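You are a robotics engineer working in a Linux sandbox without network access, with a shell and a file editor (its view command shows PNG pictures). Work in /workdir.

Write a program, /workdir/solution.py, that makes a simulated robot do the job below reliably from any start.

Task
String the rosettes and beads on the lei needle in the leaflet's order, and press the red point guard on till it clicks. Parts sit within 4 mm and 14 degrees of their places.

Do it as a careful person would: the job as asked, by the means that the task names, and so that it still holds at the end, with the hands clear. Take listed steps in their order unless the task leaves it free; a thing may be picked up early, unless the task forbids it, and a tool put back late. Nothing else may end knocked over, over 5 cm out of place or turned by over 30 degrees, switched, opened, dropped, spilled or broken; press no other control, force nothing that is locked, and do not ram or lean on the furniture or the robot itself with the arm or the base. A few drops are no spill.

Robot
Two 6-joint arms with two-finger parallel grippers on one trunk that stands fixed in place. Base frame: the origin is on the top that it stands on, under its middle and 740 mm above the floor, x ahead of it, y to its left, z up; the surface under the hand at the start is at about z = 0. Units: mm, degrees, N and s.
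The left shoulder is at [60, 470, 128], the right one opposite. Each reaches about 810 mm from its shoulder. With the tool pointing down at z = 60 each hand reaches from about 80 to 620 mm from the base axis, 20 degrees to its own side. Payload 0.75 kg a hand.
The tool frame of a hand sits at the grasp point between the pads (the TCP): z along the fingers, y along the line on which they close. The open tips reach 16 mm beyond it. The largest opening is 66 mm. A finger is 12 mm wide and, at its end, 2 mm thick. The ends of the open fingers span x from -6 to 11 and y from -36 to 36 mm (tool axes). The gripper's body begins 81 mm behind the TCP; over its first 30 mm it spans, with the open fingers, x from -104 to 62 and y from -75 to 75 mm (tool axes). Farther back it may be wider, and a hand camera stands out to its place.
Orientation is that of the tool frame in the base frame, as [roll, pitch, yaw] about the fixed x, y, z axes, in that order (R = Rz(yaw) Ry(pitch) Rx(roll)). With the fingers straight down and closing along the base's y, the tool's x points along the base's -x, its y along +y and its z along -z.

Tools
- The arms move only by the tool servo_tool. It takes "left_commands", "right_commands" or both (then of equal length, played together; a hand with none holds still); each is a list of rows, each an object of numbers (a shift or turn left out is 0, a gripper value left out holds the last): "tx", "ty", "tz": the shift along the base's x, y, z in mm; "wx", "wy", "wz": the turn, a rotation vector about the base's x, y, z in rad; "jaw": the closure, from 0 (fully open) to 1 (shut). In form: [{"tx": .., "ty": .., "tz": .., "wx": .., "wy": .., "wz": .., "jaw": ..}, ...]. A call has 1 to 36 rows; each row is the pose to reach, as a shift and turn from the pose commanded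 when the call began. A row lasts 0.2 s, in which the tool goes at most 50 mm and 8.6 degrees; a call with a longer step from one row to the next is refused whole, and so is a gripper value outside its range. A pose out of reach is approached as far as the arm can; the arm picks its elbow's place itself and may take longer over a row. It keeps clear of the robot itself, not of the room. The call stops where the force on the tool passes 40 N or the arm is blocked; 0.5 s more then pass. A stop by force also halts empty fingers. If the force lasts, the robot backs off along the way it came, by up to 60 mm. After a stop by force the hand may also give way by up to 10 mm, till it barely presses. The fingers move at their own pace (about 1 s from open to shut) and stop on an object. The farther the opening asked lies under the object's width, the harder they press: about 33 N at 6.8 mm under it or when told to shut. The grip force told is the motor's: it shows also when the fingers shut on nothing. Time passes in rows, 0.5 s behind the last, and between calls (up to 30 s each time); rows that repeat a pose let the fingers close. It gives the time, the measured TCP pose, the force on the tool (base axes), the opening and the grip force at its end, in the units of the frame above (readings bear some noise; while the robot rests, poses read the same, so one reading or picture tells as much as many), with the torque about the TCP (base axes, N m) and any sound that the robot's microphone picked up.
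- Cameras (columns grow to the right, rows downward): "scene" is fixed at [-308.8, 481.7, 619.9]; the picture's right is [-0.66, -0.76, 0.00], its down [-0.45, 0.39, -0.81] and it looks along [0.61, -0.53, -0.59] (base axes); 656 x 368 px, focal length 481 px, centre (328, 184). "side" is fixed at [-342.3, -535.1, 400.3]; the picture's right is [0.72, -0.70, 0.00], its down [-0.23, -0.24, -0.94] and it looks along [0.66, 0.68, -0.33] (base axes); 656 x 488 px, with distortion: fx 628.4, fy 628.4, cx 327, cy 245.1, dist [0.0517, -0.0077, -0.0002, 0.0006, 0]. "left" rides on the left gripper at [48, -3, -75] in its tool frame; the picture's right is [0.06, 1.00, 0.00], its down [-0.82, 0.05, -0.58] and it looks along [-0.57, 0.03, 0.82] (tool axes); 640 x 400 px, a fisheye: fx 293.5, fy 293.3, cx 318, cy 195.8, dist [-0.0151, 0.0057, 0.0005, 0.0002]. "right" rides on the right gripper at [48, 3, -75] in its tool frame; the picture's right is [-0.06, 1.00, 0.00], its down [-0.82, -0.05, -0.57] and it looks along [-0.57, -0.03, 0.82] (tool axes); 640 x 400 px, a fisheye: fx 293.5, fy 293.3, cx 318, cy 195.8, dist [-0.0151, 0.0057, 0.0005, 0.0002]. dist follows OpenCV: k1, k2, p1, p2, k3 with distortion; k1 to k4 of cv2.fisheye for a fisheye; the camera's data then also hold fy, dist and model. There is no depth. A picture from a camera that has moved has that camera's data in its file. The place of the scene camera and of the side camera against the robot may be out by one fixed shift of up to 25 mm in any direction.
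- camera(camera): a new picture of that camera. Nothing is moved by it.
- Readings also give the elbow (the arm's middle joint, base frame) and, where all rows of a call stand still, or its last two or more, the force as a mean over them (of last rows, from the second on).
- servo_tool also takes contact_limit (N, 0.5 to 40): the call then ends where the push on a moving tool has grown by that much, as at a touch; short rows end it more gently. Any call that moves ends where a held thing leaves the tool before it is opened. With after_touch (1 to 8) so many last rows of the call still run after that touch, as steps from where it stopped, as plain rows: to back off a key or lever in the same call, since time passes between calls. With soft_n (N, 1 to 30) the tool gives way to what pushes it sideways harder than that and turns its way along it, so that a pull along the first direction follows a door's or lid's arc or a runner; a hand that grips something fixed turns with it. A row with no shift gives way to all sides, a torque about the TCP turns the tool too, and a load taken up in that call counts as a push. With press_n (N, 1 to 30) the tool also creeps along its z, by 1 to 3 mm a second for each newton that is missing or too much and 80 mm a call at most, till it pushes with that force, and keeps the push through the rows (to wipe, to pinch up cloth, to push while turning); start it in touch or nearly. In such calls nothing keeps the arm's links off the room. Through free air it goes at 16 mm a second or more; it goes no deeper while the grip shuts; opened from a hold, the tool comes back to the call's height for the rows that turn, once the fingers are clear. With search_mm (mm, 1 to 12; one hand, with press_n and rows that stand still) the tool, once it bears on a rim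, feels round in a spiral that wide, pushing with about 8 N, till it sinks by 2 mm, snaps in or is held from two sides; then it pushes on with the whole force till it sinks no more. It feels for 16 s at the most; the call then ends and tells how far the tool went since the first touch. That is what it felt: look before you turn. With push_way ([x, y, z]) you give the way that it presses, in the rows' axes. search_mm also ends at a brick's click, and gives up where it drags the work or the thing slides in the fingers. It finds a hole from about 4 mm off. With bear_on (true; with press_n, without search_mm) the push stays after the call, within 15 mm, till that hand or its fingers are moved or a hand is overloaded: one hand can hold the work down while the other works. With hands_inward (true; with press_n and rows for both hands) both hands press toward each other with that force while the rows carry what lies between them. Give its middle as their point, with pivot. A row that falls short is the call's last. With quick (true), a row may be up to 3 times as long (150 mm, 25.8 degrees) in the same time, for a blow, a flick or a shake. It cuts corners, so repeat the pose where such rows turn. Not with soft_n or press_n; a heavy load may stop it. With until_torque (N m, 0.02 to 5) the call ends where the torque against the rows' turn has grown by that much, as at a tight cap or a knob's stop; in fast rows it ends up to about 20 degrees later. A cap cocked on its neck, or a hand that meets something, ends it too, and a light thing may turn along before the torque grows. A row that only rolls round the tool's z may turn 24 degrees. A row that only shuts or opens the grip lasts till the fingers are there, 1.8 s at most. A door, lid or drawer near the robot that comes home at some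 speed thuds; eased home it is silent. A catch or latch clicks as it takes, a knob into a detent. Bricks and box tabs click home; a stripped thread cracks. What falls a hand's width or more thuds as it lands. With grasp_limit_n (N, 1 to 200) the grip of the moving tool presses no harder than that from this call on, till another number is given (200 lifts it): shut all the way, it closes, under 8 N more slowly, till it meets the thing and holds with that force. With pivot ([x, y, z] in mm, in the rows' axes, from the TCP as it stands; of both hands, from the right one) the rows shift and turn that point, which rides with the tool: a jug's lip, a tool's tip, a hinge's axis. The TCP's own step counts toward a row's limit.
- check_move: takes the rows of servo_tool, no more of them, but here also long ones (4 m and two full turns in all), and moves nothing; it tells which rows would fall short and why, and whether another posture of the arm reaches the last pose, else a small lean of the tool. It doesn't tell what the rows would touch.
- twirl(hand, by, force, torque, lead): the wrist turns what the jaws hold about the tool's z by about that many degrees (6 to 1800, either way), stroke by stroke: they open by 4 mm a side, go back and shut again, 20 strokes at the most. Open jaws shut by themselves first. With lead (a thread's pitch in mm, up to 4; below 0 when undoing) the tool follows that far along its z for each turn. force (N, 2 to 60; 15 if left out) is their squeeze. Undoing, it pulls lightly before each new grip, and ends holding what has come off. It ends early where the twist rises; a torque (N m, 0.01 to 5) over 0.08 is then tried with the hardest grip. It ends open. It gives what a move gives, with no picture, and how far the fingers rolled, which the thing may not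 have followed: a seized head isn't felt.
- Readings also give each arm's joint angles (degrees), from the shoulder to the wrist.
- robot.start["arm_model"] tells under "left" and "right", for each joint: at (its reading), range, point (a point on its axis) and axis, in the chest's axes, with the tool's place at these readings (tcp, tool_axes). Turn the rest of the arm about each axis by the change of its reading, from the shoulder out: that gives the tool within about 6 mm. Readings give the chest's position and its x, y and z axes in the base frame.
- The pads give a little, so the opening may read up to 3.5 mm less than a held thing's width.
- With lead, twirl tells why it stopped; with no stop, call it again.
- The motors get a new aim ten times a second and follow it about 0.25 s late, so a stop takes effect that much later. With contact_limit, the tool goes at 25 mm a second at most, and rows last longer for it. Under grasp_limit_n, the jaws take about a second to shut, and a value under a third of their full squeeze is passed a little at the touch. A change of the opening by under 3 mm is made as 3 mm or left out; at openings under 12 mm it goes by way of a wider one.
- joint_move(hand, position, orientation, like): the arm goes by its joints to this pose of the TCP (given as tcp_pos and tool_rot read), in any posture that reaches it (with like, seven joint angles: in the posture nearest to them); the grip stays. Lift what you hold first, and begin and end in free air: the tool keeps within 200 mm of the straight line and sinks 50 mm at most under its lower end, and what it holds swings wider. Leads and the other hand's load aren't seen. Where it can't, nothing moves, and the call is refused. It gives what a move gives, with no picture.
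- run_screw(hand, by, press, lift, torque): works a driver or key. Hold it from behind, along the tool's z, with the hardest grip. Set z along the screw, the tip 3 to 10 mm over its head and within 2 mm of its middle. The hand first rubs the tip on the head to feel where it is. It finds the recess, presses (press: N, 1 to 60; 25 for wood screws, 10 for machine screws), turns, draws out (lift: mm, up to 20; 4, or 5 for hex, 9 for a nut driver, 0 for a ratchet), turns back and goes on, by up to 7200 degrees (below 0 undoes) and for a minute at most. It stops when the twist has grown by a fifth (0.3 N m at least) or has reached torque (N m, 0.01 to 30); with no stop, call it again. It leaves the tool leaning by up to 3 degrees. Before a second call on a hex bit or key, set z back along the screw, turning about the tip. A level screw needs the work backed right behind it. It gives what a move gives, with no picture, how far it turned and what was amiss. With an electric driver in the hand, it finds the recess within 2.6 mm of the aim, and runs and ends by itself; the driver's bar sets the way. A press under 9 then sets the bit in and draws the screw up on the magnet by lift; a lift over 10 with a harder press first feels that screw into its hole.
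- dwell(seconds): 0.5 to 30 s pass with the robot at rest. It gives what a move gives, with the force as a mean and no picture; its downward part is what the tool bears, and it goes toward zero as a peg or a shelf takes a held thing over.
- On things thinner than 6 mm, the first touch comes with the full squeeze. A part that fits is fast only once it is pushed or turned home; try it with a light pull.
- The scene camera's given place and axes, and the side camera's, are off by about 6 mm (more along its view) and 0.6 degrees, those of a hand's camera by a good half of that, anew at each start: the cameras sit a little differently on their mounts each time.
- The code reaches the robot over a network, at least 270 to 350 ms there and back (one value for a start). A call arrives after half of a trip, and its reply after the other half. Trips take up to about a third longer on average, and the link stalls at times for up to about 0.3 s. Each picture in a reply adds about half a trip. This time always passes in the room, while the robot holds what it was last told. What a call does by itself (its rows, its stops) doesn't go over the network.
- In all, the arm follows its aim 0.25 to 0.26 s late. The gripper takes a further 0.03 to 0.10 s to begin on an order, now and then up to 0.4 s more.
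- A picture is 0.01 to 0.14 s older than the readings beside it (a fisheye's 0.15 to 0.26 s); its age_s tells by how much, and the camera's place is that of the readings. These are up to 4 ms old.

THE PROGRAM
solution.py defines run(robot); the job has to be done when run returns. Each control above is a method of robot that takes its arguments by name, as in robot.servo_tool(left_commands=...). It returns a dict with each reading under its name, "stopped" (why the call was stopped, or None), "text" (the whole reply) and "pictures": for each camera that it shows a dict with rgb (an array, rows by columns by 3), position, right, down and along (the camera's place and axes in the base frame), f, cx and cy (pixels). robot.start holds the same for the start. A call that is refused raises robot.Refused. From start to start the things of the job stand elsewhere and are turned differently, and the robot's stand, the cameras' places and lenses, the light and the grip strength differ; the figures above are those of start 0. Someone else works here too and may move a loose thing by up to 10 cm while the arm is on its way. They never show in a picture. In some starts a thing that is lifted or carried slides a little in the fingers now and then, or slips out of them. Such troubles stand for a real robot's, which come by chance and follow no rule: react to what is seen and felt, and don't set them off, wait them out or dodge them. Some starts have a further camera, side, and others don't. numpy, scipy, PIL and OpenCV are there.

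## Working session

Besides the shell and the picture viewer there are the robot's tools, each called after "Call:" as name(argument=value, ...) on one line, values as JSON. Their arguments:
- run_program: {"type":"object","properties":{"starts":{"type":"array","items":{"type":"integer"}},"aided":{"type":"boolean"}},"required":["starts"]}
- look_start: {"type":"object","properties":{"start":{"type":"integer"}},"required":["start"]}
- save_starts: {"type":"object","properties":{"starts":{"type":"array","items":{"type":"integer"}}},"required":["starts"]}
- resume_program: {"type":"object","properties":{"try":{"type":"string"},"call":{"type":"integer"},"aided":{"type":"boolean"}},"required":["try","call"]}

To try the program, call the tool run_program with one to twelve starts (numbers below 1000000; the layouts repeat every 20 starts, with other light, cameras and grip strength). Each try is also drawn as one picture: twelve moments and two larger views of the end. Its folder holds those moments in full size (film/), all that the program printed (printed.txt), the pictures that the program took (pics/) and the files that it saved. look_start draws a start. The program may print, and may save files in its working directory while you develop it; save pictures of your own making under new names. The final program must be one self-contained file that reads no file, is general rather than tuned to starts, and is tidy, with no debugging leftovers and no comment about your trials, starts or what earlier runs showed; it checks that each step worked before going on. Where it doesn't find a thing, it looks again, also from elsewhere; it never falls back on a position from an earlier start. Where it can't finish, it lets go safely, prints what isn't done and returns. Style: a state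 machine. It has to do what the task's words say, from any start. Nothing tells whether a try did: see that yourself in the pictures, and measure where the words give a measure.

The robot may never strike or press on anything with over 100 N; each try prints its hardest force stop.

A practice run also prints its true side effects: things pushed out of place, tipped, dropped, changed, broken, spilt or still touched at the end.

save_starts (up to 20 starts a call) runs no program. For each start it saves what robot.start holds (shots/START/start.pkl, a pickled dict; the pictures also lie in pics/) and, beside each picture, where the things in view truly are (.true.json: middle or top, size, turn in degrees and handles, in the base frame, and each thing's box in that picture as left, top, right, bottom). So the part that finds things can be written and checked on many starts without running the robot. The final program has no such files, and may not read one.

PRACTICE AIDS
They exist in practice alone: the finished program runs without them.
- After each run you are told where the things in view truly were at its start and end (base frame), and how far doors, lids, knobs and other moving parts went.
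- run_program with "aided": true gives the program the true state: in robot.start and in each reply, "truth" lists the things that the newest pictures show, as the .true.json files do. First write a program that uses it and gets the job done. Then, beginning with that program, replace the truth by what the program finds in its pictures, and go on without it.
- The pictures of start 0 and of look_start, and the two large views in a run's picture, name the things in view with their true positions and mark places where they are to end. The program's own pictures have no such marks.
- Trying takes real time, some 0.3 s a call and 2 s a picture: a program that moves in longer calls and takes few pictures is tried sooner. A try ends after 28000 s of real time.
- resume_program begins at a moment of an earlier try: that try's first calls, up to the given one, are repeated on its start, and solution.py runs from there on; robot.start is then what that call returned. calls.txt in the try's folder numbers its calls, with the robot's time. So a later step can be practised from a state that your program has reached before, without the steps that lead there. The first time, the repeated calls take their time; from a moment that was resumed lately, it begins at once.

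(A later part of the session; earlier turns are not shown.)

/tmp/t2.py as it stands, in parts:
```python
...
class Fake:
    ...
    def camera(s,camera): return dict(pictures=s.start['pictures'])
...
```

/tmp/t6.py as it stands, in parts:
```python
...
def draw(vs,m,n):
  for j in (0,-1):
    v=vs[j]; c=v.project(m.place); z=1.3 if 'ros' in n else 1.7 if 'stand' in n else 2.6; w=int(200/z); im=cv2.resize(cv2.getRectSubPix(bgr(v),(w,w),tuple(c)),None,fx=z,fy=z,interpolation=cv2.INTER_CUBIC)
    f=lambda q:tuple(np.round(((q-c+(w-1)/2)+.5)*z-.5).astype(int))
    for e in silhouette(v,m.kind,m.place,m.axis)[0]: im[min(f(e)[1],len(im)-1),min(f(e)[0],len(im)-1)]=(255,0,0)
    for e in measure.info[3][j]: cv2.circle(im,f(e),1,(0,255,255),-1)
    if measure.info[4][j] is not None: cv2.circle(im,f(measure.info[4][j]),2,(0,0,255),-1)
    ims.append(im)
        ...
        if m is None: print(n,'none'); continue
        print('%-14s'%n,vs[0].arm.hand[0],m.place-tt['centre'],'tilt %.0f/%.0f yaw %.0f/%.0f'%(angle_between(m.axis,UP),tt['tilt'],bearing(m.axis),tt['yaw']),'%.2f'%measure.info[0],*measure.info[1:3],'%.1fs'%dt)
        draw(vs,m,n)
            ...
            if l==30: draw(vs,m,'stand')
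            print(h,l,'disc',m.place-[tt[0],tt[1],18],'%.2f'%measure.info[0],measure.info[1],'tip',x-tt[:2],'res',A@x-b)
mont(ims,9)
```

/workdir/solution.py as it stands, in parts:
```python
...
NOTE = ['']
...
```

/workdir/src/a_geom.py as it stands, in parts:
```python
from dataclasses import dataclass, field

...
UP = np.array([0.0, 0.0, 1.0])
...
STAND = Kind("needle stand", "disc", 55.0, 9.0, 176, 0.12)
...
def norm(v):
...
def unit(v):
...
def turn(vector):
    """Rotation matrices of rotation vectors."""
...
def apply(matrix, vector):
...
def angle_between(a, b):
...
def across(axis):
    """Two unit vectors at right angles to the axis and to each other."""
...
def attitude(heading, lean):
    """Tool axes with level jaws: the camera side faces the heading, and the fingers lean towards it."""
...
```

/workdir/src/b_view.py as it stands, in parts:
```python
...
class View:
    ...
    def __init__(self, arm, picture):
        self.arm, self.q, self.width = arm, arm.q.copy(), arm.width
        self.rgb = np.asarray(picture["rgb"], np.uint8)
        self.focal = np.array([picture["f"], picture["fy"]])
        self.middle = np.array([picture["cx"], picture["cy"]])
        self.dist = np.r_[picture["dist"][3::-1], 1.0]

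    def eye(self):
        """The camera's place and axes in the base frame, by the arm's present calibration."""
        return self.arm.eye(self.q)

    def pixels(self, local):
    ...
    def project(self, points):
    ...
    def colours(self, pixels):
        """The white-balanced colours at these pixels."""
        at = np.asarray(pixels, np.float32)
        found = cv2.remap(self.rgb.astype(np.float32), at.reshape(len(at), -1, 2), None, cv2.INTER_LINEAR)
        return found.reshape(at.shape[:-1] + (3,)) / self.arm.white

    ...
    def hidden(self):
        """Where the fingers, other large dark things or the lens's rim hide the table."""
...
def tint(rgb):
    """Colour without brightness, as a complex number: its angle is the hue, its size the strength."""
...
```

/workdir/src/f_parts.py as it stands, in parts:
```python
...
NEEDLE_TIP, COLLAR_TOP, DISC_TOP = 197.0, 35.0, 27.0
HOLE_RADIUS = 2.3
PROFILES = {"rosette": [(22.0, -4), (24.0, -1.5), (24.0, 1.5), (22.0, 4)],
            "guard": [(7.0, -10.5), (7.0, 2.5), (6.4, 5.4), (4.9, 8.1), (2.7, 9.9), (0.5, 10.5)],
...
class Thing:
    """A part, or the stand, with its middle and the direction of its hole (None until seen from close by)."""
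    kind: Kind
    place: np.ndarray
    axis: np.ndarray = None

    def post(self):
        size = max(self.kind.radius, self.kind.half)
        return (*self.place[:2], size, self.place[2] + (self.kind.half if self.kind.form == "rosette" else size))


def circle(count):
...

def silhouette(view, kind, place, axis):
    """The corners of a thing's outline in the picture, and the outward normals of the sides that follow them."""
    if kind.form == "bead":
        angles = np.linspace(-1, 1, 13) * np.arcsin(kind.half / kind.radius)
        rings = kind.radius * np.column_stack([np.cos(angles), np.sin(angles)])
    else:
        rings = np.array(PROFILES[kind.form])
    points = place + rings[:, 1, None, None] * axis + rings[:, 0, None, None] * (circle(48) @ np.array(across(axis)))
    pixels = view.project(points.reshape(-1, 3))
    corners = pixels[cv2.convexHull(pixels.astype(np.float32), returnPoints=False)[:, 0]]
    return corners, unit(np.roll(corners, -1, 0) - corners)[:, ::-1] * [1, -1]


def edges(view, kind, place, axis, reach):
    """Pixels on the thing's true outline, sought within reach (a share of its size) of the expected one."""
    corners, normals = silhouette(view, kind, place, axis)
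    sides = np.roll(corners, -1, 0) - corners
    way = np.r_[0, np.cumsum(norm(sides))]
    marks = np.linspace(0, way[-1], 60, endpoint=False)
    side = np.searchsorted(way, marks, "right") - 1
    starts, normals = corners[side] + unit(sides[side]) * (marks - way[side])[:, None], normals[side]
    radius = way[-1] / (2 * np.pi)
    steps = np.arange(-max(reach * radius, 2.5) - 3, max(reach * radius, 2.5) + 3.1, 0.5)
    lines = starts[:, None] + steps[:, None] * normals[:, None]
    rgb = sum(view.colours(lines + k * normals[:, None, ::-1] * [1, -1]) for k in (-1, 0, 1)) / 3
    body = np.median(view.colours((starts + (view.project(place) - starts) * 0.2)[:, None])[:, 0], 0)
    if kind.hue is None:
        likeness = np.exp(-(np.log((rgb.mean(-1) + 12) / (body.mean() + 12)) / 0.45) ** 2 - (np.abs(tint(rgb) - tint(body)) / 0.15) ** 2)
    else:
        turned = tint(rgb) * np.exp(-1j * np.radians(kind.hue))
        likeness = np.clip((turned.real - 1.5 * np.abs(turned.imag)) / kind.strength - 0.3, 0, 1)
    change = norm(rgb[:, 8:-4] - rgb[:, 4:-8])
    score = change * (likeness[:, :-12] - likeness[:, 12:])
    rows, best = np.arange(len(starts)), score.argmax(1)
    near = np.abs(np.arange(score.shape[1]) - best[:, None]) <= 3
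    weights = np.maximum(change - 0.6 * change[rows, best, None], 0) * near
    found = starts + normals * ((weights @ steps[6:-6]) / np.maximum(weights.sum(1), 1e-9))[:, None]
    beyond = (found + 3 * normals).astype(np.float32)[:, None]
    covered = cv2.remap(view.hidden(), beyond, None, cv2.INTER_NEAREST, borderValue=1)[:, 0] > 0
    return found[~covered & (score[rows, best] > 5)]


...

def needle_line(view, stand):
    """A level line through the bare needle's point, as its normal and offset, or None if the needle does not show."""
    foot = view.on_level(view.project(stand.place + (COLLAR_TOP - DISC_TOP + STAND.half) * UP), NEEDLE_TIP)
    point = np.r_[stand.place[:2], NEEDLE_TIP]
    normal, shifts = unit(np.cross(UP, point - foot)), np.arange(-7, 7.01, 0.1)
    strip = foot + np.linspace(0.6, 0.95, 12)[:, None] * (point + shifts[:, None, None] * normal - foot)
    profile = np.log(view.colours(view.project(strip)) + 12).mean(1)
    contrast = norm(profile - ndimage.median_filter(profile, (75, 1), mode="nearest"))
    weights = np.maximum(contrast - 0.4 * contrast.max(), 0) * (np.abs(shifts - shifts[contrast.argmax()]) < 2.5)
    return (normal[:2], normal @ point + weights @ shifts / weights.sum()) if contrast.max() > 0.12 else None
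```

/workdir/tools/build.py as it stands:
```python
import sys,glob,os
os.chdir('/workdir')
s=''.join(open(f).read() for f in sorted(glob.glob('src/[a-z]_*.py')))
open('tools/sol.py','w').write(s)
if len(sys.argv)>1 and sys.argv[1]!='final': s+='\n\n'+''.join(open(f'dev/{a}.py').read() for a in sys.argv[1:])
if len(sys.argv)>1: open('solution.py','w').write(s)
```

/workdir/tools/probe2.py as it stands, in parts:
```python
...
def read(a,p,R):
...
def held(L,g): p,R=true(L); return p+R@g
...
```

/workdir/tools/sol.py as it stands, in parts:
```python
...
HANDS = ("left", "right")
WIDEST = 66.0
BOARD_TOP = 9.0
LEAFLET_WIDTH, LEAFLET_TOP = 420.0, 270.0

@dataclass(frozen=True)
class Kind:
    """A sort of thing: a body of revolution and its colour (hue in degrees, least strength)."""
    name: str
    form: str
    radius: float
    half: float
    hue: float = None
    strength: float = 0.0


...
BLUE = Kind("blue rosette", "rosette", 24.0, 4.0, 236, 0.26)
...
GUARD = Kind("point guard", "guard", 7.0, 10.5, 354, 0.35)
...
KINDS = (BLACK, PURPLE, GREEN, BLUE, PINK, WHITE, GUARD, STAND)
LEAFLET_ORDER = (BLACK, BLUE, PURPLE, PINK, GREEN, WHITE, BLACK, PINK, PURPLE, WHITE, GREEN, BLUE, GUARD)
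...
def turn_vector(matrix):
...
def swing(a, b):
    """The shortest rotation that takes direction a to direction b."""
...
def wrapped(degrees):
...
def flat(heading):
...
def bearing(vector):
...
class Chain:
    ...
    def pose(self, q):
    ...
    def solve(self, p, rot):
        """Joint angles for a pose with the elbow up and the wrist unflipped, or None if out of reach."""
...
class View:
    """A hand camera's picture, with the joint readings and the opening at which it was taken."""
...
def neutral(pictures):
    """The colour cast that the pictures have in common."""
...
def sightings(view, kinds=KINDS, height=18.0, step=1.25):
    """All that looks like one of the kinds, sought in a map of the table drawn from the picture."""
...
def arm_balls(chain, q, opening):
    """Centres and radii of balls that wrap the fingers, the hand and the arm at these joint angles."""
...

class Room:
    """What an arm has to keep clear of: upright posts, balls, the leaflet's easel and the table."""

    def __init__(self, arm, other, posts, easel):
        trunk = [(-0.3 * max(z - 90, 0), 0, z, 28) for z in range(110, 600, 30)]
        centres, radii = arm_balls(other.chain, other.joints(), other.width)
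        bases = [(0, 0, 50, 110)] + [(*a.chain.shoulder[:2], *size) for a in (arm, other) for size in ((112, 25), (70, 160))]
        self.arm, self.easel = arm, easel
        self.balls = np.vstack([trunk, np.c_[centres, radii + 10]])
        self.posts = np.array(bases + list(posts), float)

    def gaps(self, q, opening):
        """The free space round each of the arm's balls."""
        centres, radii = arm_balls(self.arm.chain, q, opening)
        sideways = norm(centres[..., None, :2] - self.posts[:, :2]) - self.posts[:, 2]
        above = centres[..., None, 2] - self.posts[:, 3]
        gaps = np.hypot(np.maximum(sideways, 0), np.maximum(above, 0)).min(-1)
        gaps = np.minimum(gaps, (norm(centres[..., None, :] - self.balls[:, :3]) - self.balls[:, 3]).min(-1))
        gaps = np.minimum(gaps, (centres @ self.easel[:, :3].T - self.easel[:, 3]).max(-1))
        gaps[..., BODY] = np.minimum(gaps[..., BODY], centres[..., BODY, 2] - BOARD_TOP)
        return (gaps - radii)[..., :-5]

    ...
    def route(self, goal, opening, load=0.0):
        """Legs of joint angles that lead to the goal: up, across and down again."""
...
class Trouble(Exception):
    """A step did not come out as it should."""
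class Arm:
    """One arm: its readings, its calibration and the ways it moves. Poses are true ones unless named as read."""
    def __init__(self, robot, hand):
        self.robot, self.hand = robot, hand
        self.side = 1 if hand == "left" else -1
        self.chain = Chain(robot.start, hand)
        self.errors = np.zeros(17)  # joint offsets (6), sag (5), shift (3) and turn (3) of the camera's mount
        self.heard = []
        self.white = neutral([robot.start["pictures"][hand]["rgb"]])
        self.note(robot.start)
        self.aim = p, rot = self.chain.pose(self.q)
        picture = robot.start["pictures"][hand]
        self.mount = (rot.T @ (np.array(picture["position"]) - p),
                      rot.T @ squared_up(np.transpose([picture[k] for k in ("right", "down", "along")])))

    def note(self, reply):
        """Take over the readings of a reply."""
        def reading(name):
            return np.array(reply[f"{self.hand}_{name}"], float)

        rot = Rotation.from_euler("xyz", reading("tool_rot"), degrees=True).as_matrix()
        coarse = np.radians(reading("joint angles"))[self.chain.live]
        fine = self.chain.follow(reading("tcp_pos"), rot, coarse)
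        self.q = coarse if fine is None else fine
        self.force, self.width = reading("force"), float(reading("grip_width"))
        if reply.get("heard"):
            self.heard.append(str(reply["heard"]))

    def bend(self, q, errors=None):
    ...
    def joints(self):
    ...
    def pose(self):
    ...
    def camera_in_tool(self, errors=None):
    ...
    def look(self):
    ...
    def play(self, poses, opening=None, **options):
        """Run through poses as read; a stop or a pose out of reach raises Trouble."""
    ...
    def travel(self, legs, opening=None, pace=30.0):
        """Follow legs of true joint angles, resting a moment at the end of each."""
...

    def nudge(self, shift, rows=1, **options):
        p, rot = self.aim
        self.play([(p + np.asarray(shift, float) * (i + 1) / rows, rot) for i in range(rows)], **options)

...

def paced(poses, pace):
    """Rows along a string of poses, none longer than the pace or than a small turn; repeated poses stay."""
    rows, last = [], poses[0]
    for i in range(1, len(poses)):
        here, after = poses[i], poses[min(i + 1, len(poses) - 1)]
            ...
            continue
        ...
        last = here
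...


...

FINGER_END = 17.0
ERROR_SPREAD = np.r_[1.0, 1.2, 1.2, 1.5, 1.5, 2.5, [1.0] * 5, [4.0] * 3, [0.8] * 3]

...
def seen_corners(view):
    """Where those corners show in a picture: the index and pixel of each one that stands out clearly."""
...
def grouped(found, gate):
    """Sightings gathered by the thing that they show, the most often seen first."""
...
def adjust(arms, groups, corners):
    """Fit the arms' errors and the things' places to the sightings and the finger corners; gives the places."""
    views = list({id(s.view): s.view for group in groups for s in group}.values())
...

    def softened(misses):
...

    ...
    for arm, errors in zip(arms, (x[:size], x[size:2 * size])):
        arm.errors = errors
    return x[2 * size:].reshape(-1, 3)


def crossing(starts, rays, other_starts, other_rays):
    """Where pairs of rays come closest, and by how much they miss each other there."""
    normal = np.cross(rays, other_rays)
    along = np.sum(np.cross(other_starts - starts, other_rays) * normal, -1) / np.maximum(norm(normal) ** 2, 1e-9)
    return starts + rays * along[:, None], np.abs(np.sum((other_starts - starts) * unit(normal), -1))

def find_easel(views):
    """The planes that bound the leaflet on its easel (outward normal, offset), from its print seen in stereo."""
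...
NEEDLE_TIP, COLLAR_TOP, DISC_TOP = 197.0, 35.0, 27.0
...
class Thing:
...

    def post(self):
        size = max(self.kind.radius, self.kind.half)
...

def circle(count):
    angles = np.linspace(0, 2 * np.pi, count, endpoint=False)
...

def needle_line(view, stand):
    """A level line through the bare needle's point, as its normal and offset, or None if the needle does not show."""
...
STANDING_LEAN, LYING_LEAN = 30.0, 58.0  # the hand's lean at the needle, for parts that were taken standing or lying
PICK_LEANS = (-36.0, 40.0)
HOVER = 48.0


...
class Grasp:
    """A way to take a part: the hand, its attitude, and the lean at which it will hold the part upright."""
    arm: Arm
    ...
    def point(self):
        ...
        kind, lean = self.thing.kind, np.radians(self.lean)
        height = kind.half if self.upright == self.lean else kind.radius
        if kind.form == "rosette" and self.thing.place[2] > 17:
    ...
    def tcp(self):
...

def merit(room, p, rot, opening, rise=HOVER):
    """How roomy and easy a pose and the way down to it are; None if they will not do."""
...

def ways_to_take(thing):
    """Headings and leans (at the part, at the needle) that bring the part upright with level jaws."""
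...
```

View /workdir/view/a.png

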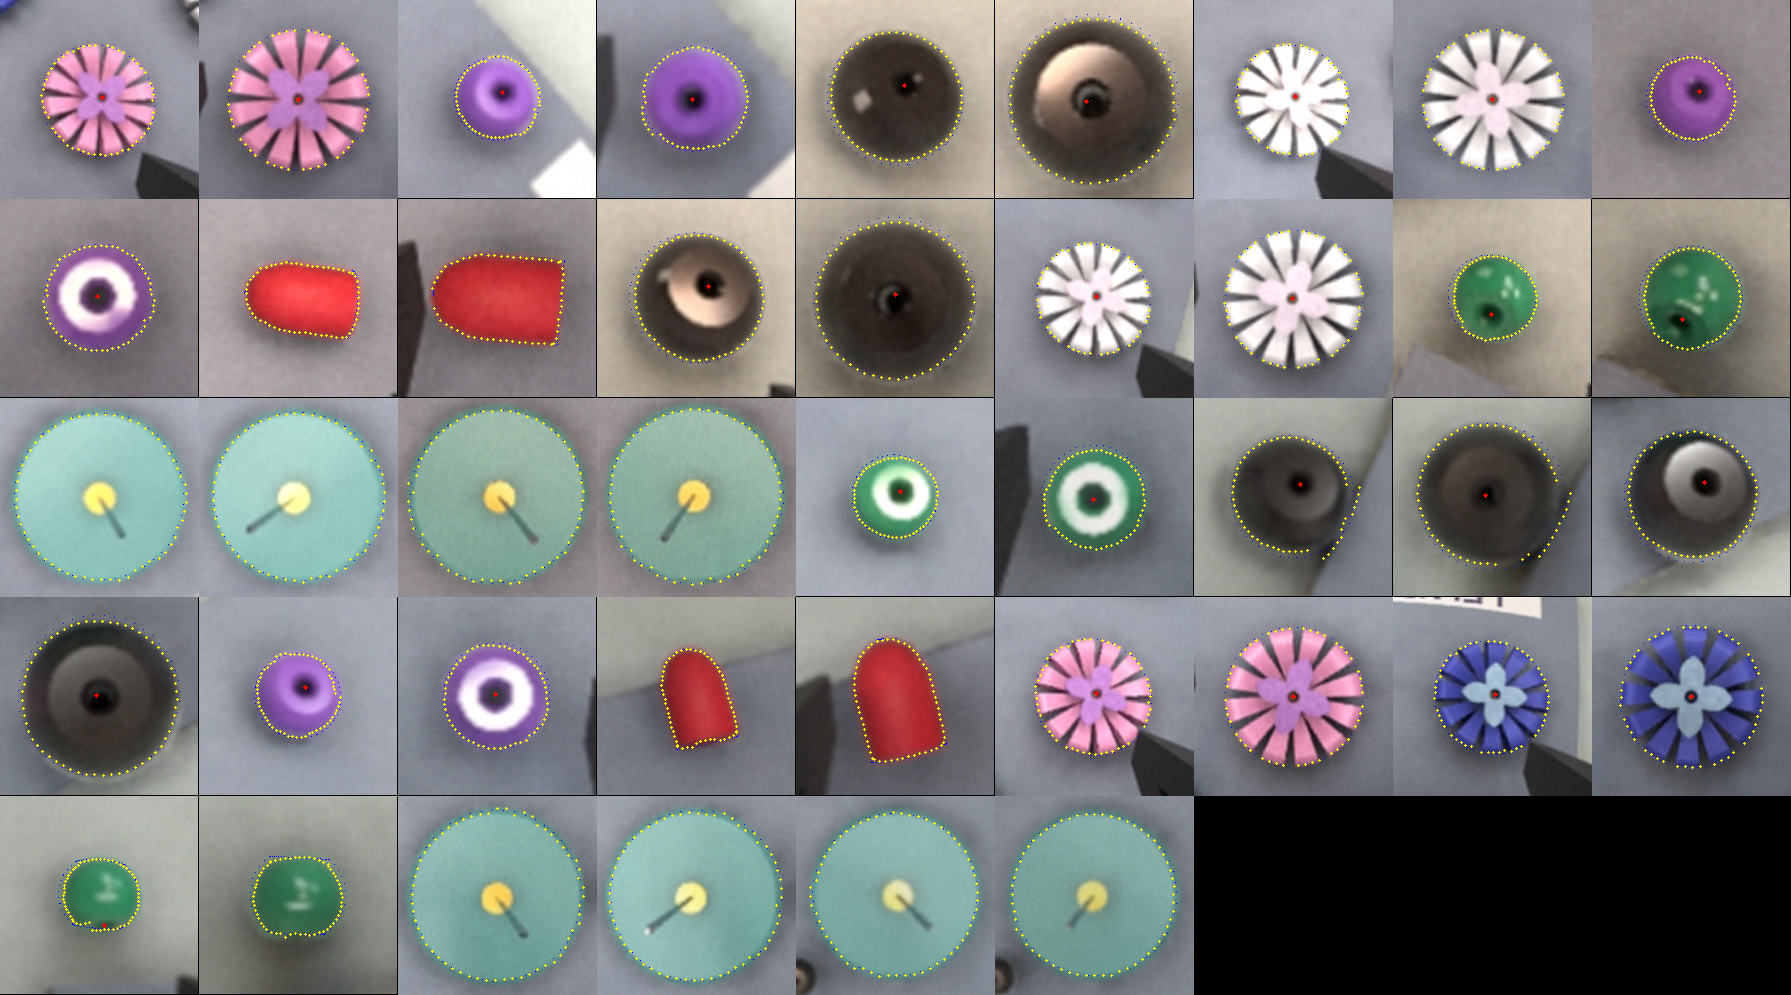

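```bash
cd /workdir && python3 - <<'E'
s=open('src/f_parts.py').read()
a=s.index('def edges('); b=s.index('def needle_line')
new='''def edges(view, thing, reach):
    """Pixels on the thing's true outline, sought within reach (a share of its size) of the expected one."""
    kind = thing.kind
    corners, normals = silhouette(view, thing)
    sides = np.roll(corners, -1, 0) - corners
    way = np.r_[0, np.cumsum(norm(sides))]
    marks = np.linspace(0, way[-1], 60, endpoint=False)
    side = np.searchsorted(way, marks, "right") - 1
    starts, normals = corners[side] + unit(sides[side]) * (marks - way[side])[:, None], normals[side]
    reach = max(reach * way[-1] / (2 * np.pi), 2.5)
    steps = np.arange(-reach - 3, reach + 3.1, 0.5)
    lines = starts[:, None] + steps[:, None] * normals[:, None]
    rgb = sum(view.colours(lines + k * normals[:, None, ::-1] * [1, -1]) for k in (-1, 0, 1)) / 3
    change = norm(rgb[:, 8:-4] - rgb[:, 4:-8])
    if kind.hue is None:
        body = np.median(view.colours(0.8 * starts + 0.2 * view.project(thing.place)), 0)
        likeness = np.exp(-(np.log((rgb.mean(-1) + 12) / (body.mean() + 12)) / 0.45) ** 2 - (np.abs(tint(rgb) - tint(body)) / 0.15) ** 2)
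    else:
        turned = tint(rgb) * np.exp(-1j * np.radians(kind.hue))
        likeness = np.clip((turned.real - 1.5 * np.abs(turned.imag)) / kind.strength - 0.3, 0, 1)
        if kind is STAND:
            change = 200 * (turned.real[:, 4:-8] - turned.real[:, 8:-4])
    score = change * (likeness[:, :-12] - likeness[:, 12:])
    rows, best = np.arange(len(starts)), score.argmax(1)
    weights = np.maximum(change - 0.6 * change[rows, best, None], 0) * (np.abs(np.arange(score.shape[1]) - best[:, None]) <= 3)
    found = starts + normals * ((weights @ steps[6:-6]) / np.maximum(weights.sum(1), 1e-9))[:, None]
    beyond = (found + 3 * normals).astype(np.float32)[:, None]
    covered = cv2.remap(view.hidden(), beyond, None, cv2.INTER_NEAREST, borderValue=1)[:, 0] > 0
    return found[~covered & (score[rows, best] > 5) & (change[rows, best] > 0)]


def mouth(view, thing, axis, spread):
    """The pixel of the hole's mouth, sought within spread (degrees) of the axis, or None if none stands out."""
    grid = np.stack(np.meshgrid(*[np.linspace(-1, 1, 61)] * 2), -1).reshape(-1, 2)
    offsets, towards = grid[norm(grid) <= 1] @ np.array(across(axis)), view.eye()[0] - thing.place
    axis = axis * np.sign(axis @ towards)
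    if thing.kind.form == "bead":
        normals = apply(turn(offsets * np.radians(spread)), axis)
        normals = normals[angle_between(normals, towards) < 68]
        spots = thing.place + thing.kind.half * normals
    else:
        spots, normals = thing.place + thing.kind.half * axis + 5 * offsets, np.tile(axis, (len(offsets), 1))
    if not len(spots) or thing.kind.form not in ("bead", "rosette"):
        return None
    first = unit(np.cross(normals, across(axis)[0]))
    spokes = circle(16) @ np.stack([first, np.cross(normals, first)], 1)
    inner, outer = (np.log(view.colours(view.project(spots[:, None] + radius * spokes)) + 12) for radius in HOLE_RIM)
    contrast = norm(outer - inner) * np.where((outer - inner).sum(-1) > 0, 1.0, 0.6)
    score = np.sort(contrast, 1)[:, 1:9].mean(1)
    weights = np.maximum(score - 0.7 * score.max(), 0) * (norm(spots - spots[score.argmax()]) < 1.5)
    return view.project(weights @ spots / weights.sum()) if score.max() > 0.2 else None


def shape_misses(thing, evidence):
    """By how much the thing's outline and mouth miss what the views show, with large misses softened."""
    misses = []
    for view, pixels, opening in evidence:
        corners, normals = silhouette(view, thing)
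        misses.append((pixels @ normals.T - np.sum(corners * normals, 1)).max(1))
        if opening is not None:
            facing = np.sign(thing.axis @ (view.eye()[0] - thing.place))
            misses.append(np.tile(view.project(thing.place + facing * thing.kind.half * thing.axis) - opening, 8))
    misses = np.concatenate(misses) / 0.6
    return np.sign(misses) * np.sqrt(np.log1p(misses ** 2))


def fit_shape(thing, evidence, depth_slack, tilt_slack):
    """The thing shifted, tilted and scaled a little so as to suit the evidence best."""
    sideways, depth = np.array(across(thing.axis)), unit(thing.place - evidence[-1][0].eye()[0])

    def varied(x):
        return Thing(thing.kind, thing.place + x[:3], turn(np.radians(x[3:5]) @ sideways) @ thing.axis, thing.scale + x[5] / 100)

    def misses(x):
        return np.r_[shape_misses(varied(x), evidence), x[:3] @ depth / depth_slack, x[3:5] / tilt_slack, (varied(x).scale - 0.98) / 0.02]

    return varied(optimize.least_squares(misses, np.zeros(6), x_scale=[1, 1, 1, 6, 6, 3], ftol=2e-3, max_nfev=15).x)


def measure(views, thing, depth_slack=6.0, tilt_slack=10.0):
    """The thing as the close views show it, or None if they do not agree on it."""
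    known, form = thing.axis is not None, thing.kind.form
    thing = replace(thing, axis=thing.axis if known else UP)
    evidence = [(view, edges(view, thing, 0.7 if form == "guard" and not known else 0.3), None) for view in views]
    if min(len(pixels) for _, pixels, _ in evidence) < 12:
        return None
    thing = fit_shape(thing, evidence, depth_slack, 0.1)
    evidence = [(view, pixels, mouth(view, thing, *((thing.axis, 30) if known or form != "bead" else (unit(view.eye()[0] - thing.place), 68))))
                for view, pixels, _ in evidence]
    if not known and form in ("bead", "guard"):
        axes = [UP] + [attitude(heading, lean)[:, 0] for heading in range(0, 360, 15) for lean in (0, 20, 40, 55)]
        thing = min((replace(thing, axis=axis) for axis in axes), key=lambda t: norm(shape_misses(t, evidence)))
    thing = fit_shape(thing, evidence, depth_slack, tilt_slack)
    evidence = [(view, edges(view, thing, 0.0), opening) for view, _, opening in evidence]
    if min(len(pixels) for _, pixels, _ in evidence) < 12:
        return None
    thing = fit_shape(thing, evidence, depth_slack, tilt_slack)
    misfit = max(np.mean(shape_misses(thing, [entry]) ** 2) for entry in evidence)
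    measure.info = misfit, [len(e[1]) for e in evidence], [e[2] is not None for e in evidence], [e[1] for e in evidence], [e[2] for e in evidence]
    return thing if misfit < 10 and abs(thing.scale - 0.98) < 0.08 else None


'''
s=s[:a]+new+s[b:]
s=s.replace("HOLE_RADIUS = 2.3","HOLE_RIM = (2.0, 3.1)  # radii just inside and just outside a hole's edge")
s=s.replace("    axis: np.ndarray = None\n","    axis: np.ndarray = None\n    scale: float = 0.98  # glossy rims mirror their surroundings, so things look a little smaller than they are\n")
s=s.replace('''def silhouette(view, kind, place, axis):
    """The corners of a thing's outline in the picture, and the outward normals of the sides that follow them."""
''','''def silhouette(view, thing):
    """The corners of a thing's outline in the picture, and the outward normals of the sides that follow them."""
    kind, axis = thing.kind, thing.axis
''').replace('''    points = place + rings[:, 1, None, None] * axis + rings[:, 0, None, None] * (circle(48) @ np.array(across(axis)))
    pixels = view.project(points.reshape(-1, 3))''','''    points = rings[:, 1, None, None] * axis + rings[:, 0, None, None] * (circle(48) @ np.array(across(axis)))
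    pixels = view.project(thing.place + thing.scale * points.reshape(-1, 3))''')
open('src/f_parts.py','w').write(s)
s=open('src/a_geom.py').read().replace("import dataclass, field","import dataclass, replace"); open('src/a_geom.py','w').write(s)
s=open('src/b_view.py').read()
s=s.replace('''        self.dist = np.r_[picture["dist"][3::-1], 1.0]
''','''        self.dist = np.r_[picture["dist"][3::-1], 1.0]
        self.errors = self.camera = None
''').replace('''        return self.arm.eye(self.q)
''','''        if self.errors is not self.arm.errors:
            self.errors, self.camera = self.arm.errors, self.arm.eye(self.q)
        return self.camera
''').replace('''        found = cv2.remap(self.rgb.astype(np.float32), at''','''        found = cv2.remap(self.rgb.astype(np.float32), at''')
open('src/b_view.py','w').write(s)
s=open('/tmp/t6.py').read().replace("silhouette(v,m.kind,m.place,m.axis)","silhouette(v,m)").replace("(8,.1))","8,.1)").replace("'%.1fs'%dt","'%.1fs'%dt,'%.3f'%m.scale").replace("measure.info[1],'tip'","'%.3f'%m.scale,'tip'")
open('/tmp/t6.py','w').write(s)
E
python3 tools/build.py; python3 /tmp/t6.py 017_start7 017_start12
```

```text
pink rosette   l [-5.85  4.41  0.02] tilt 1/0 yaw 83/-90 0.41 [56, 50, 48] [True, True, True] 0.2s 0.984
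green bead none
purple bead    l [-5.33  2.73  1.34] tilt 4/0 yaw -9/-137 0.41 [60, 60, 60] [True, True, True] 0.3s 0.968
black bead     r [-2.47  0.37  0.17] tilt 3/180 yaw -105/124 0.21 [60, 60] [True, True] 0.2s 0.943
white rosette  l [-7.4   2.92  1.05] tilt 2/0 yaw 90/-90 0.65 [47, 44, 48] [True, True, True] 0.2s 0.986
purple bead    r [-3.11  5.82  0.25] tilt 2/0 yaw -160/103 0.44 [60, 60, 60] [True, True, True] 0.3s 0.967
point guard    r [-3.91  3.81 -0.16] tilt 64/90 yaw -134/140 1.31 [60, 60, 58] [False, False, False] 0.2s 0.991
black bead     r [-0.29  2.06 -0.2 ] tilt 2/180 yaw -15/55 0.40 [60, 60, 60] [True, True, True] 0.3s 0.942
white rosette  l [-6.39  3.68 -0.25] tilt 1/0 yaw 20/-90 0.59 [45, 44, 48] [True, True, True] 0.2s 0.990
green bead     r [2.56 2.96 0.21] tilt 35/132 yaw 0/-163 0.72 [60, 60, 60] [True, True, True] 0.2s 0.939
left 30 disc [-4.67  4.08  1.34] 0.13 0.999 tip [-4.15  4.74] res [-0.03 -0.02 -0.03 -0.02]
left 58 disc [-3.72  3.5   0.48] 0.19 0.999 tip [-2.86  4.26] res [-0.16 -0.32 -0.15 -0.25]
right 30 disc [-5.15  4.04  2.1 ] 0.20 1.002 tip [-6.62  3.46] res [-0.09 -0.03 -0.09 -0.01]
right 58 disc [-3.78  4.8   1.88] 0.06 1.002 tip [-5.24  3.85] res [0.06 0.06 0.08 0.06]
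green bead     l [-0.63  0.93 -0.05] tilt 3/0 yaw 124/-49 0.57 [60, 60, 60] [True, True, True] 0.3s 0.945
black bead     r [ 0.26  0.28 -0.52] tilt 2/0 yaw -23/65 0.46 [58, 59, 58] [True, True, True] 0.3s 0.930
black bead     l [-1.27  0.85  0.61] tilt 0/0 yaw -45/162 1.04 [60, 60, 60] [True, True, True] 0.3s 0.942
purple bead    l [-1.86  1.13 -1.34] tilt 1/0 yaw 65/136 0.39 [60, 60] [True, True] 0.2s 0.953
point guard    r [-2.36  2.5  -1.45] tilt 85/90 yaw -4/-6 0.28 [60, 60, 60] [False, False, False] 0.2s 0.980
pink rosette   l [0.39 0.44 0.56] tilt 1/0 yaw 24/-90 0.61 [48, 50, 48] [True, True, True] 0.1s 0.979
purple bead none
blue rosette   l [ 0.21 -0.26  0.29] tilt 1/0 yaw -13/-90 0.37 [55, 52, 48] [True, True, True] 0.2s 0.985
green bead     r [0.65 2.73 0.6 ] tilt 80/98 yaw -2/-102 0.41 [60, 60, 60] [False, True, False] 0.3s 0.918
left 30 disc [-0.97  1.2   2.66] 0.10 0.996 tip [0.04 1.95] res [ 0.37 -0.    0.37 -0.  ]
left 58 disc [-1.4  -0.71  1.  ] 0.12 1.002 tip [-0.37  0.44] res [0.03 0.06 0.03 0.06]
right 30 disc [-1.55  2.18 -2.62] 0.14 1.008 tip [-1.86  2.42] res [-0.05 -0.03 -0.06 -0.03]
right 58 disc [-1.2   2.19 -1.21] 0.13 1.001 tip [-1.42  2.7 ] res [-0.12 -0.19 -0.19 -0.2 ]
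```

```bash
cd /workdir && python3 - <<'E'
s=open('src/f_parts.py').read()
s=s.replace('''        thing = min((replace(thing, axis=axis) for axis in axes), key=lambda t: norm(shape_misses(t, evidence)))
    thing = fit_shape(thing, evidence, depth_slack, tilt_slack)
''','''        likely = sorted((replace(thing, axis=axis) for axis in axes), key=lambda t: norm(shape_misses(t, evidence)))
        starts = likely[:2] + [replace(thing, axis=likely[0].axis * [-1, -1, 1])]
    thing = min((fit_shape(start, evidence, depth_slack, tilt_slack) for start in starts), key=lambda t: norm(shape_misses(t, evidence)))
''').replace("    if not known and form in","    starts = [thing]\n    if not known and form in")
s=s.replace("    scale: float = 0.98  # glossy rims mirror their surroundings, so things look a little smaller than they are\n","    scale: float = 1.0\n")
s=s.replace("(varied(x).scale - 0.98) / 0.02","(varied(x).scale - 1) / 0.02").replace("abs(thing.scale - 0.98) < 0.08","abs(thing.scale - 1) < 0.08")
s=s.replace('''        rings = kind.radius * np.column_stack([np.cos(angles), np.sin(angles)])''','''        rings = kind.radius * np.column_stack([GLOSS * np.cos(angles), np.sin(angles)])''')
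s=s.replace("PROFILES = {","GLOSS = 0.95  # a bead's rim mirrors its surroundings, so it looks this much narrower than it is\nPROFILES = {")
s=s.replace("facing * thing.kind.half * thing.axis) - opening","facing * (thing.kind.half - 1.0) * thing.axis) - opening")
s=s.replace('''{"rosette": [(22.0, -4), (24.0, -1.5), (24.0, 1.5), (22.0, 4)],''','''{"rosette": [(21.7, -4), (23.6, -1.5), (23.6, 1.5), (21.7, 4)],''')
open('src/f_parts.py','w').write(s)
E
python3 tools/build.py; python3 /tmp/t6.py 017_start7 017_start12 | grep -v disc
```

```text
pink rosette   l [-5.85  4.41  0.4 ] tilt 1/0 yaw 139/-90 0.41 [55, 50, 48] [True, True, True] 0.1s 0.999
green bead none
purple bead    l [-5.3   2.76  1.62] tilt 4/0 yaw -27/-137 0.38 [60, 60, 60] [True, True, True] 0.3s 1.016
black bead     r [-2.46  0.34  0.29] tilt 3/180 yaw -107/124 0.12 [60, 60] [True, True] 0.2s 0.990
white rosette  l [-7.4   2.94  1.25] tilt 2/0 yaw 80/-90 0.60 [46, 46, 48] [True, True, True] 0.1s 1.002
purple bead    r [-3.15  5.77  0.56] tilt 1/0 yaw 161/103 0.39 [60, 60, 60] [True, True, True] 0.3s 1.011
point guard    r [-2.16  5.9  -0.39] tilt 89/90 yaw 51/140 0.23 [60, 60, 58] [False, False, False] 0.3s 0.990
black bead     r [-0.27  2.06 -0.2 ] tilt 0/180 yaw 8/55 0.36 [60, 60, 60] [True, True, True] 0.3s 0.989
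white rosette  l [-6.43  3.71  0.03] tilt 1/0 yaw 103/-90 0.50 [46, 44, 48] [True, True, True] 0.1s 1.005
green bead     r [2.58 2.96 0.24] tilt 51/132 yaw 9/-163 0.61 [60, 60, 60] [True, True, True] 0.3s 0.976
green bead     l [-0.62  0.96  0.14] tilt 1/0 yaw 138/-49 0.58 [60, 60, 60] [True, True, True] 0.3s 0.990
black bead     r [ 0.29  0.24 -0.24] tilt 1/0 yaw -3/65 0.47 [58, 59, 58] [True, True, True] 0.3s 0.976
black bead     l [-1.3   0.85  0.87] tilt 1/0 yaw -20/162 1.00 [60, 60, 60] [True, True, True] 0.3s 0.987
purple bead    l [-1.88  1.19 -0.96] tilt 1/0 yaw -14/136 0.38 [60, 60] [True, True] 0.2s 0.997
point guard    r [-2.36  2.5  -1.46] tilt 85/90 yaw -4/-6 0.27 [60, 60, 60] [False, False, False] 0.3s 0.981
pink rosette   l [0.4  0.42 0.83] tilt 0/0 yaw -51/-90 0.61 [48, 50, 48] [True, True, True] 0.2s 0.994
purple bead none
blue rosette   l [ 0.2  -0.28  0.57] tilt 0/0 yaw -104/-90 0.36 [53, 52, 48] [True, True, True] 0.2s 1.001
green bead     r [0.71 2.73 0.62] tilt 86/98 yaw -3/-102 0.60 [60, 60, 60] [False, True, False] 0.3s 0.955
```

```bash
cd /workdir && python3 - <<'E'
s=open('src/d_arm.py').read()
s=s.replace('''        self.force, self.width = reading("force"), float(reading("grip_width"))
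        if reply.get("heard"):
            self.heard.append(str(reply["heard"]))
''','''        self.force, self.width, self.squeeze = reading("force"), float(reading("grip_width")), float(reading("gripper_force"))
        self.clicks += any(word in str(reply.get("heard")) for word in ("snap", "click"))

    def holds(self):
        return self.squeeze > 4 and self.width > 8
''').replace("        self.heard = []\n","        self.clicks = 0\n")
a=s.index("    def nudge(");b=s.index("def paced(")
s=s[:a]+'''    def nudge(self, shift, spin=(0, 0, 0)):
        p, rot = self.aim
        rows = int(norm(shift) / 10) + 1
        self.play([(p + np.multiply(shift, k / rows), turn(np.multiply(spin, k / rows)) @ rot) for k in range(1, rows + 1)])

    def set_opening(self, opening):
        self.play([self.aim] * 6, opening)

    def lag(self):
        """How far the hand stays above its aim."""
        return self.chain.pose(self.q)[0][2] - self.aim[0][2]

    def lift(self, height):
        """Raise the hand straight up by about this much, whatever its aim trails by."""
        top = self.pose()[0][2] + height
        for _ in range(4):
            if self.pose()[0][2] < top - 4:
                self.nudge(UP * (top - self.pose()[0][2] + max(self.lag(), 0) + 3))

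    def lower(self, point, goal, rot, gate, tolerance, push=None):
        """Steer a point of the hand down onto the goal, passing the gate's height only when in line.

        Ends where the hand is held up or, with a push (N), at that force or a click. Gives the height still missing."""
        outward = unit((goal - self.chain.shoulder) * [1, 1, 0])
        ways = np.array([outward, np.cross(UP, outward)])
        gains, before, free, waits, drop, clicks = np.full(2, 0.7), None, None, 0, 0.0, self.clicks
        for _ in range(90):
            p, now = self.pose()
            here = p + now @ point
            aside, short, clear = ways @ (goal - here), here[2] - goal[2], here[2] - gate
            if before is not None:
                stuck = (aside * (ways @ (goal - before)) > 0.75 * (ways @ (goal - before)) ** 2) & (np.abs(aside) > 0.3)
                gains = np.where(stuck & (np.abs(aside) < 2), np.minimum(gains * 1.5, 2.2), 0.7)
                if free is None or clear > 0 and before[2] - here[2] > 0.6 * drop > 0:
                    free = self.lag(), self.force[2]
            pressed, trailing = (self.force[2] - free[1], self.lag() - free[0]) if free and clear < 1 else (0, 0)
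            held_up = trailing > 6 or trailing > 3 and pressed > 5
            if short < 0.5 or (held_up if push is None else pressed > push or self.clicks > clicks):
                return max(short, 0.0)
            if push is not None and pressed > 5 and norm(aside) > 2.5:
                break
            drop = min(np.clip(0.45 * clear, 1.5, 8) if clear > -5 else 2.5, max(short, 1.0))
            if 0 < clear < 2.5 and norm(aside) > tolerance and waits < 10:
                drop, waits = 0.0, waits + 1
            before, twist = here, turn_vector(rot @ now.T)
            self.nudge((gains * aside) @ ways - drop * UP, 0.6 * twist * (clear > 12 and norm(twist) > 0.02))
        raise Trouble(f"the {self.hand} hand could not be steered down")


'''+s[b:]
open('src/d_arm.py','w').write(s)

s=open('src/c_room.py').read()
s=s.replace("upright posts, balls, the leaflet's easel and the table.","upright posts, balls, solids bounded by planes, and the table.")
s=s.replace("def __init__(self, arm, other, posts, easel):","def __init__(self, arm, other, posts, solids):").replace("self.arm, self.easel = arm, easel","self.arm, self.solids = arm, solids")
s=s.replace("        gaps = np.minimum(gaps, (centres @ self.easel[:, :3].T - self.easel[:, 3]).max(-1))\n","        for solid in self.solids:\n            gaps = np.minimum(gaps, outside(solid, centres))\n")
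s=s.replace("class Room:",'''def outside(solid, points):
    """How far points lie outside a solid that is given by its planes (outward normal, offset)."""
    return norm(np.maximum(points @ solid[:, :3].T - solid[:, 3], 0))


class Room:''')
open('src/c_room.py','w').write(s)

s=open('src/e_survey.py').read()
s=s.replace("; gives the places.",".").replace("        arm.errors = errors\n    return x[2 * size:].reshape(-1, 3)\n",'''        arm.errors = errors


def located(group):
    """The place where the sightings of one thing meet."""
    guess = np.median([s.place() for s in group], 0)
    return optimize.least_squares(lambda p: np.r_[np.ravel([s.view.project(p) - s.pixel for s in group]), (p[2] - guess[2]) / 6],
                                  guess, loss="soft_l1").x
''')
s+='''

def lay_board(stand, rosettes):
    """The board as a solid, and its pins as posts; its turn about the stand follows from the rosettes on their pins."""
    def fit(angle):
        pins = stand + np.array(ROSETTE_PINS) @ turn(UP * np.radians(angle))[:2, :2].T
        return sum(min(norm(pins - place).min(), 20) for place in rosettes) + abs(angle) / 100

    axes = turn(UP * np.radians(min(np.arange(-180, 180, 0.5), key=fit)))
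    sides = [(*way * axes[:, i], way * (axes[:2, i] @ stand + edge)) for i in (0, 1) for way, edge in zip((-1, 1), BOARD_EDGES[i])]
    pins = [(*stand + axes[:2, :2] @ pin, 2.0, top) for pins, top in ((ROSETTE_PINS, 23.0), (BEAD_PINS, 15.0)) for pin in pins]
    return np.array(sides + [(*UP, BOARD_TOP)]), pins
'''
s=s.replace("FINGER_END = 17.0\n",'''BOARD_EDGES = ((-95, 165), (-330, 330))  # the board and its pins, measured from the needle
ROSETTE_PINS = [(x, y) for x in (-30, 60) for y in (125, 205, 285)]
BEAD_PINS = [(x, y) for x in (-35, 35) for y in (-120, -185, -250)] + [(105, -185)]
FINGER_END = 17.0
''')
open('src/e_survey.py','w').write(s)

s=open('src/f_parts.py').read()
s=s.replace('''def needle_line(''','''def seek(view, thing, shifts, depth_slack=1.0, tilt_slack=0.1):
    """The thing as one view shows it: where it is expected, or else near one of these shifts from there."""
    found = measure([view], thing, depth_slack, tilt_slack)
    if found is None:
        moved = [replace(thing, place=thing.place + shift) for shift in shifts]
        for guess in sorted(moved, key=lambda t: -len(edges(view, t, 0.15)))[:3]:
            found = found or measure([view], guess, 2 * depth_slack, tilt_slack)
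    return found


def needle_line(''').replace("misfit < 10 and","misfit < 1.25 and")
s=s.replace("def circle(count):",'''def lattice(reach, count):
    """Level shifts in a square grid."""
    steps = np.linspace(-reach, reach, count)
    return np.array([(x, y, 0.0) for x in steps for y in steps])


def circle(count):''')
s=s.replace('''    grid = np.stack(np.meshgrid(*[np.linspace(-1, 1, 61)] * 2), -1).reshape(-1, 2)
''','''    grid = lattice(1, 61)[:, :2]
''')
open('src/f_parts.py','w').write(s)

s=open('src/g_plan.py').read()
a=s.index("def ways_to_take")
s=s[:a]+'''def ways_to_string(thing):
    """Headings and leans (at the part, at the needle) that bring the part upright with level jaws."""
    if thing.stands():
        return [(heading, STANDING_LEAN, STANDING_LEAN) for heading in HEADINGS]
    ways = []
    for axis in [thing.axis] + [-thing.axis] * (thing.kind.form == "bead"):
        tilt = angle_between(axis, UP)
        for upright in (STANDING_LEAN, LYING_LEAN):
            for heading, lean in ((bearing(axis), upright - tilt), (bearing(-axis), upright + tilt)):
                allowed = np.clip(lean, *PICK_LEANS)
                if abs(allowed - lean) < 7:
                    ways.append((heading, allowed, upright))
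    return ways


def ways_to_shift(thing):
    """Headings and leans at which the part can be taken so as to lay it down elsewhere."""
    headings = HEADINGS[::2] if thing.stands() else (bearing(thing.axis), bearing(-thing.axis))
    return [(heading, lean, None) for heading in headings for lean in (30.0, 15.0, 0.0, -15.0)]
'''
s=s.replace("HOVER = 48.0\n","HEADINGS = np.arange(-180.0, 180.0, 15.0)\nHOVER = 48.0\n")
s=s.replace("at which it will hold the part upright.","at which it will hold the part upright, if it will.")
s=s.replace("height = kind.half if self.upright == self.lean else kind.radius","height = kind.half if self.thing.stands() else kind.radius")
s=s.replace('''def merit(''','''@dataclass
class Station:
    """How an arm comes to the needle, and where it finds the stand and (for each lean) the needle's point."""
    heading: float
    lookout: np.ndarray  # from the needle's point to where the camera sees the stand past a held part
    stand: Thing
    tips: dict


def merit(''')
open('src/g_plan.py','w').write(s)
s=open('src/f_parts.py').read()
s=s.replace("    def post(self):",'''    def stands(self):
        return self.axis is None or abs(self.axis[2]) > 0.9

    def post(self):''')
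open('src/f_parts.py','w').write(s)
E
cat > src/h_job.py <<'E'


# ----------------------------------------------------------------------------- the job

OVERVIEW = [(290, 120, 310, -175, -25, 66), (350, 130, 310, -100, 25, 66), (250, 60, 300, -95, 35, 40),
            (130, 90, 300, -110, 25, 66), (170, 200, 300, -150, 30, 50), (280, 270, 300, -80, 35, 20),
            (240, 380, 300, 180, 15, 66), (300, 310, 310, 115, 10, 66)]  # left hand's x, y, z, heading, lean, opening
REST = np.array([300.0, 480.0, 320.0])
UNSEEN_EASEL = np.array([(-1, 0, 0, -480.0), (0, 0, 1, LEAFLET_TOP)])
UNSEEN_STAND = (300, 0, 300, NEEDLE_TIP + 18)
RETRY_SHIFTS = np.vstack([np.zeros((2, 2)), 1.5 * circle(6)[[0, 3, 1, 4, 2, 5]], 3.0 * circle(10)])
ROSETTE_GRIP = 44.0
MOST_PUSH = 30.0
MOST_SETBACKS = 12


class Job:
    """The state machine: each state does one step, checks it, and returns the state that follows."""

    def __init__(self, robot):
        self.arms = [Arm(robot, hand) for hand in HANDS]
        self.arm = None
        self.easel, self.board, self.pins, self.stand = UNSEEN_EASEL, None, [], None
        self.stations, self.loose, self.overview = {}, [], []
        self.grasp = self.held = None
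        self.strung, self.setbacks, self.misses, self.failed = 0, 0, 0, []

    def run(self):
        state = self.survey
        while state:
            try:
                state = state()
            except Trouble as trouble:
                print(f"Setback: {trouble}.")
                self.setbacks += 1
                state = self.recover if self.setbacks <= MOST_SETBACKS else self.give_up

    # ---- states

    def survey(self):
        """Look the table over with both hands, calibrate the arms by what they see, and find the things."""
        self.stand, self.loose = None, []
        for arm in self.arms:
            self.rest(arm)
        for arm in self.arms:
            self.overview += self.look_over(arm)
            arm.white = neutral([view.rgb for view in self.overview if view.arm is arm])
        found = [s for view in self.overview for s in sightings(view)]
        corners = [(view, *corner) for view in self.overview for corner in seen_corners(view)]
        groups = [group for group in grouped(found, 40) if len(group) >= 3]
        if len(groups) < 6:
            raise Trouble("too few things are in sight")
        adjust(self.arms, groups, corners)
        easel = find_easel(self.overview)
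        if easel is None:
            raise Trouble("the leaflet is not in sight")
        self.easel = easel
        groups = self.confirmed(found)
        adjust(self.arms, groups, corners)
        things = [Thing(group[0].kind, located(group)) for group in groups]
        self.stand = next((replace(thing, axis=UP) for thing in things if thing.kind is STAND), None)
        if self.stand is None:
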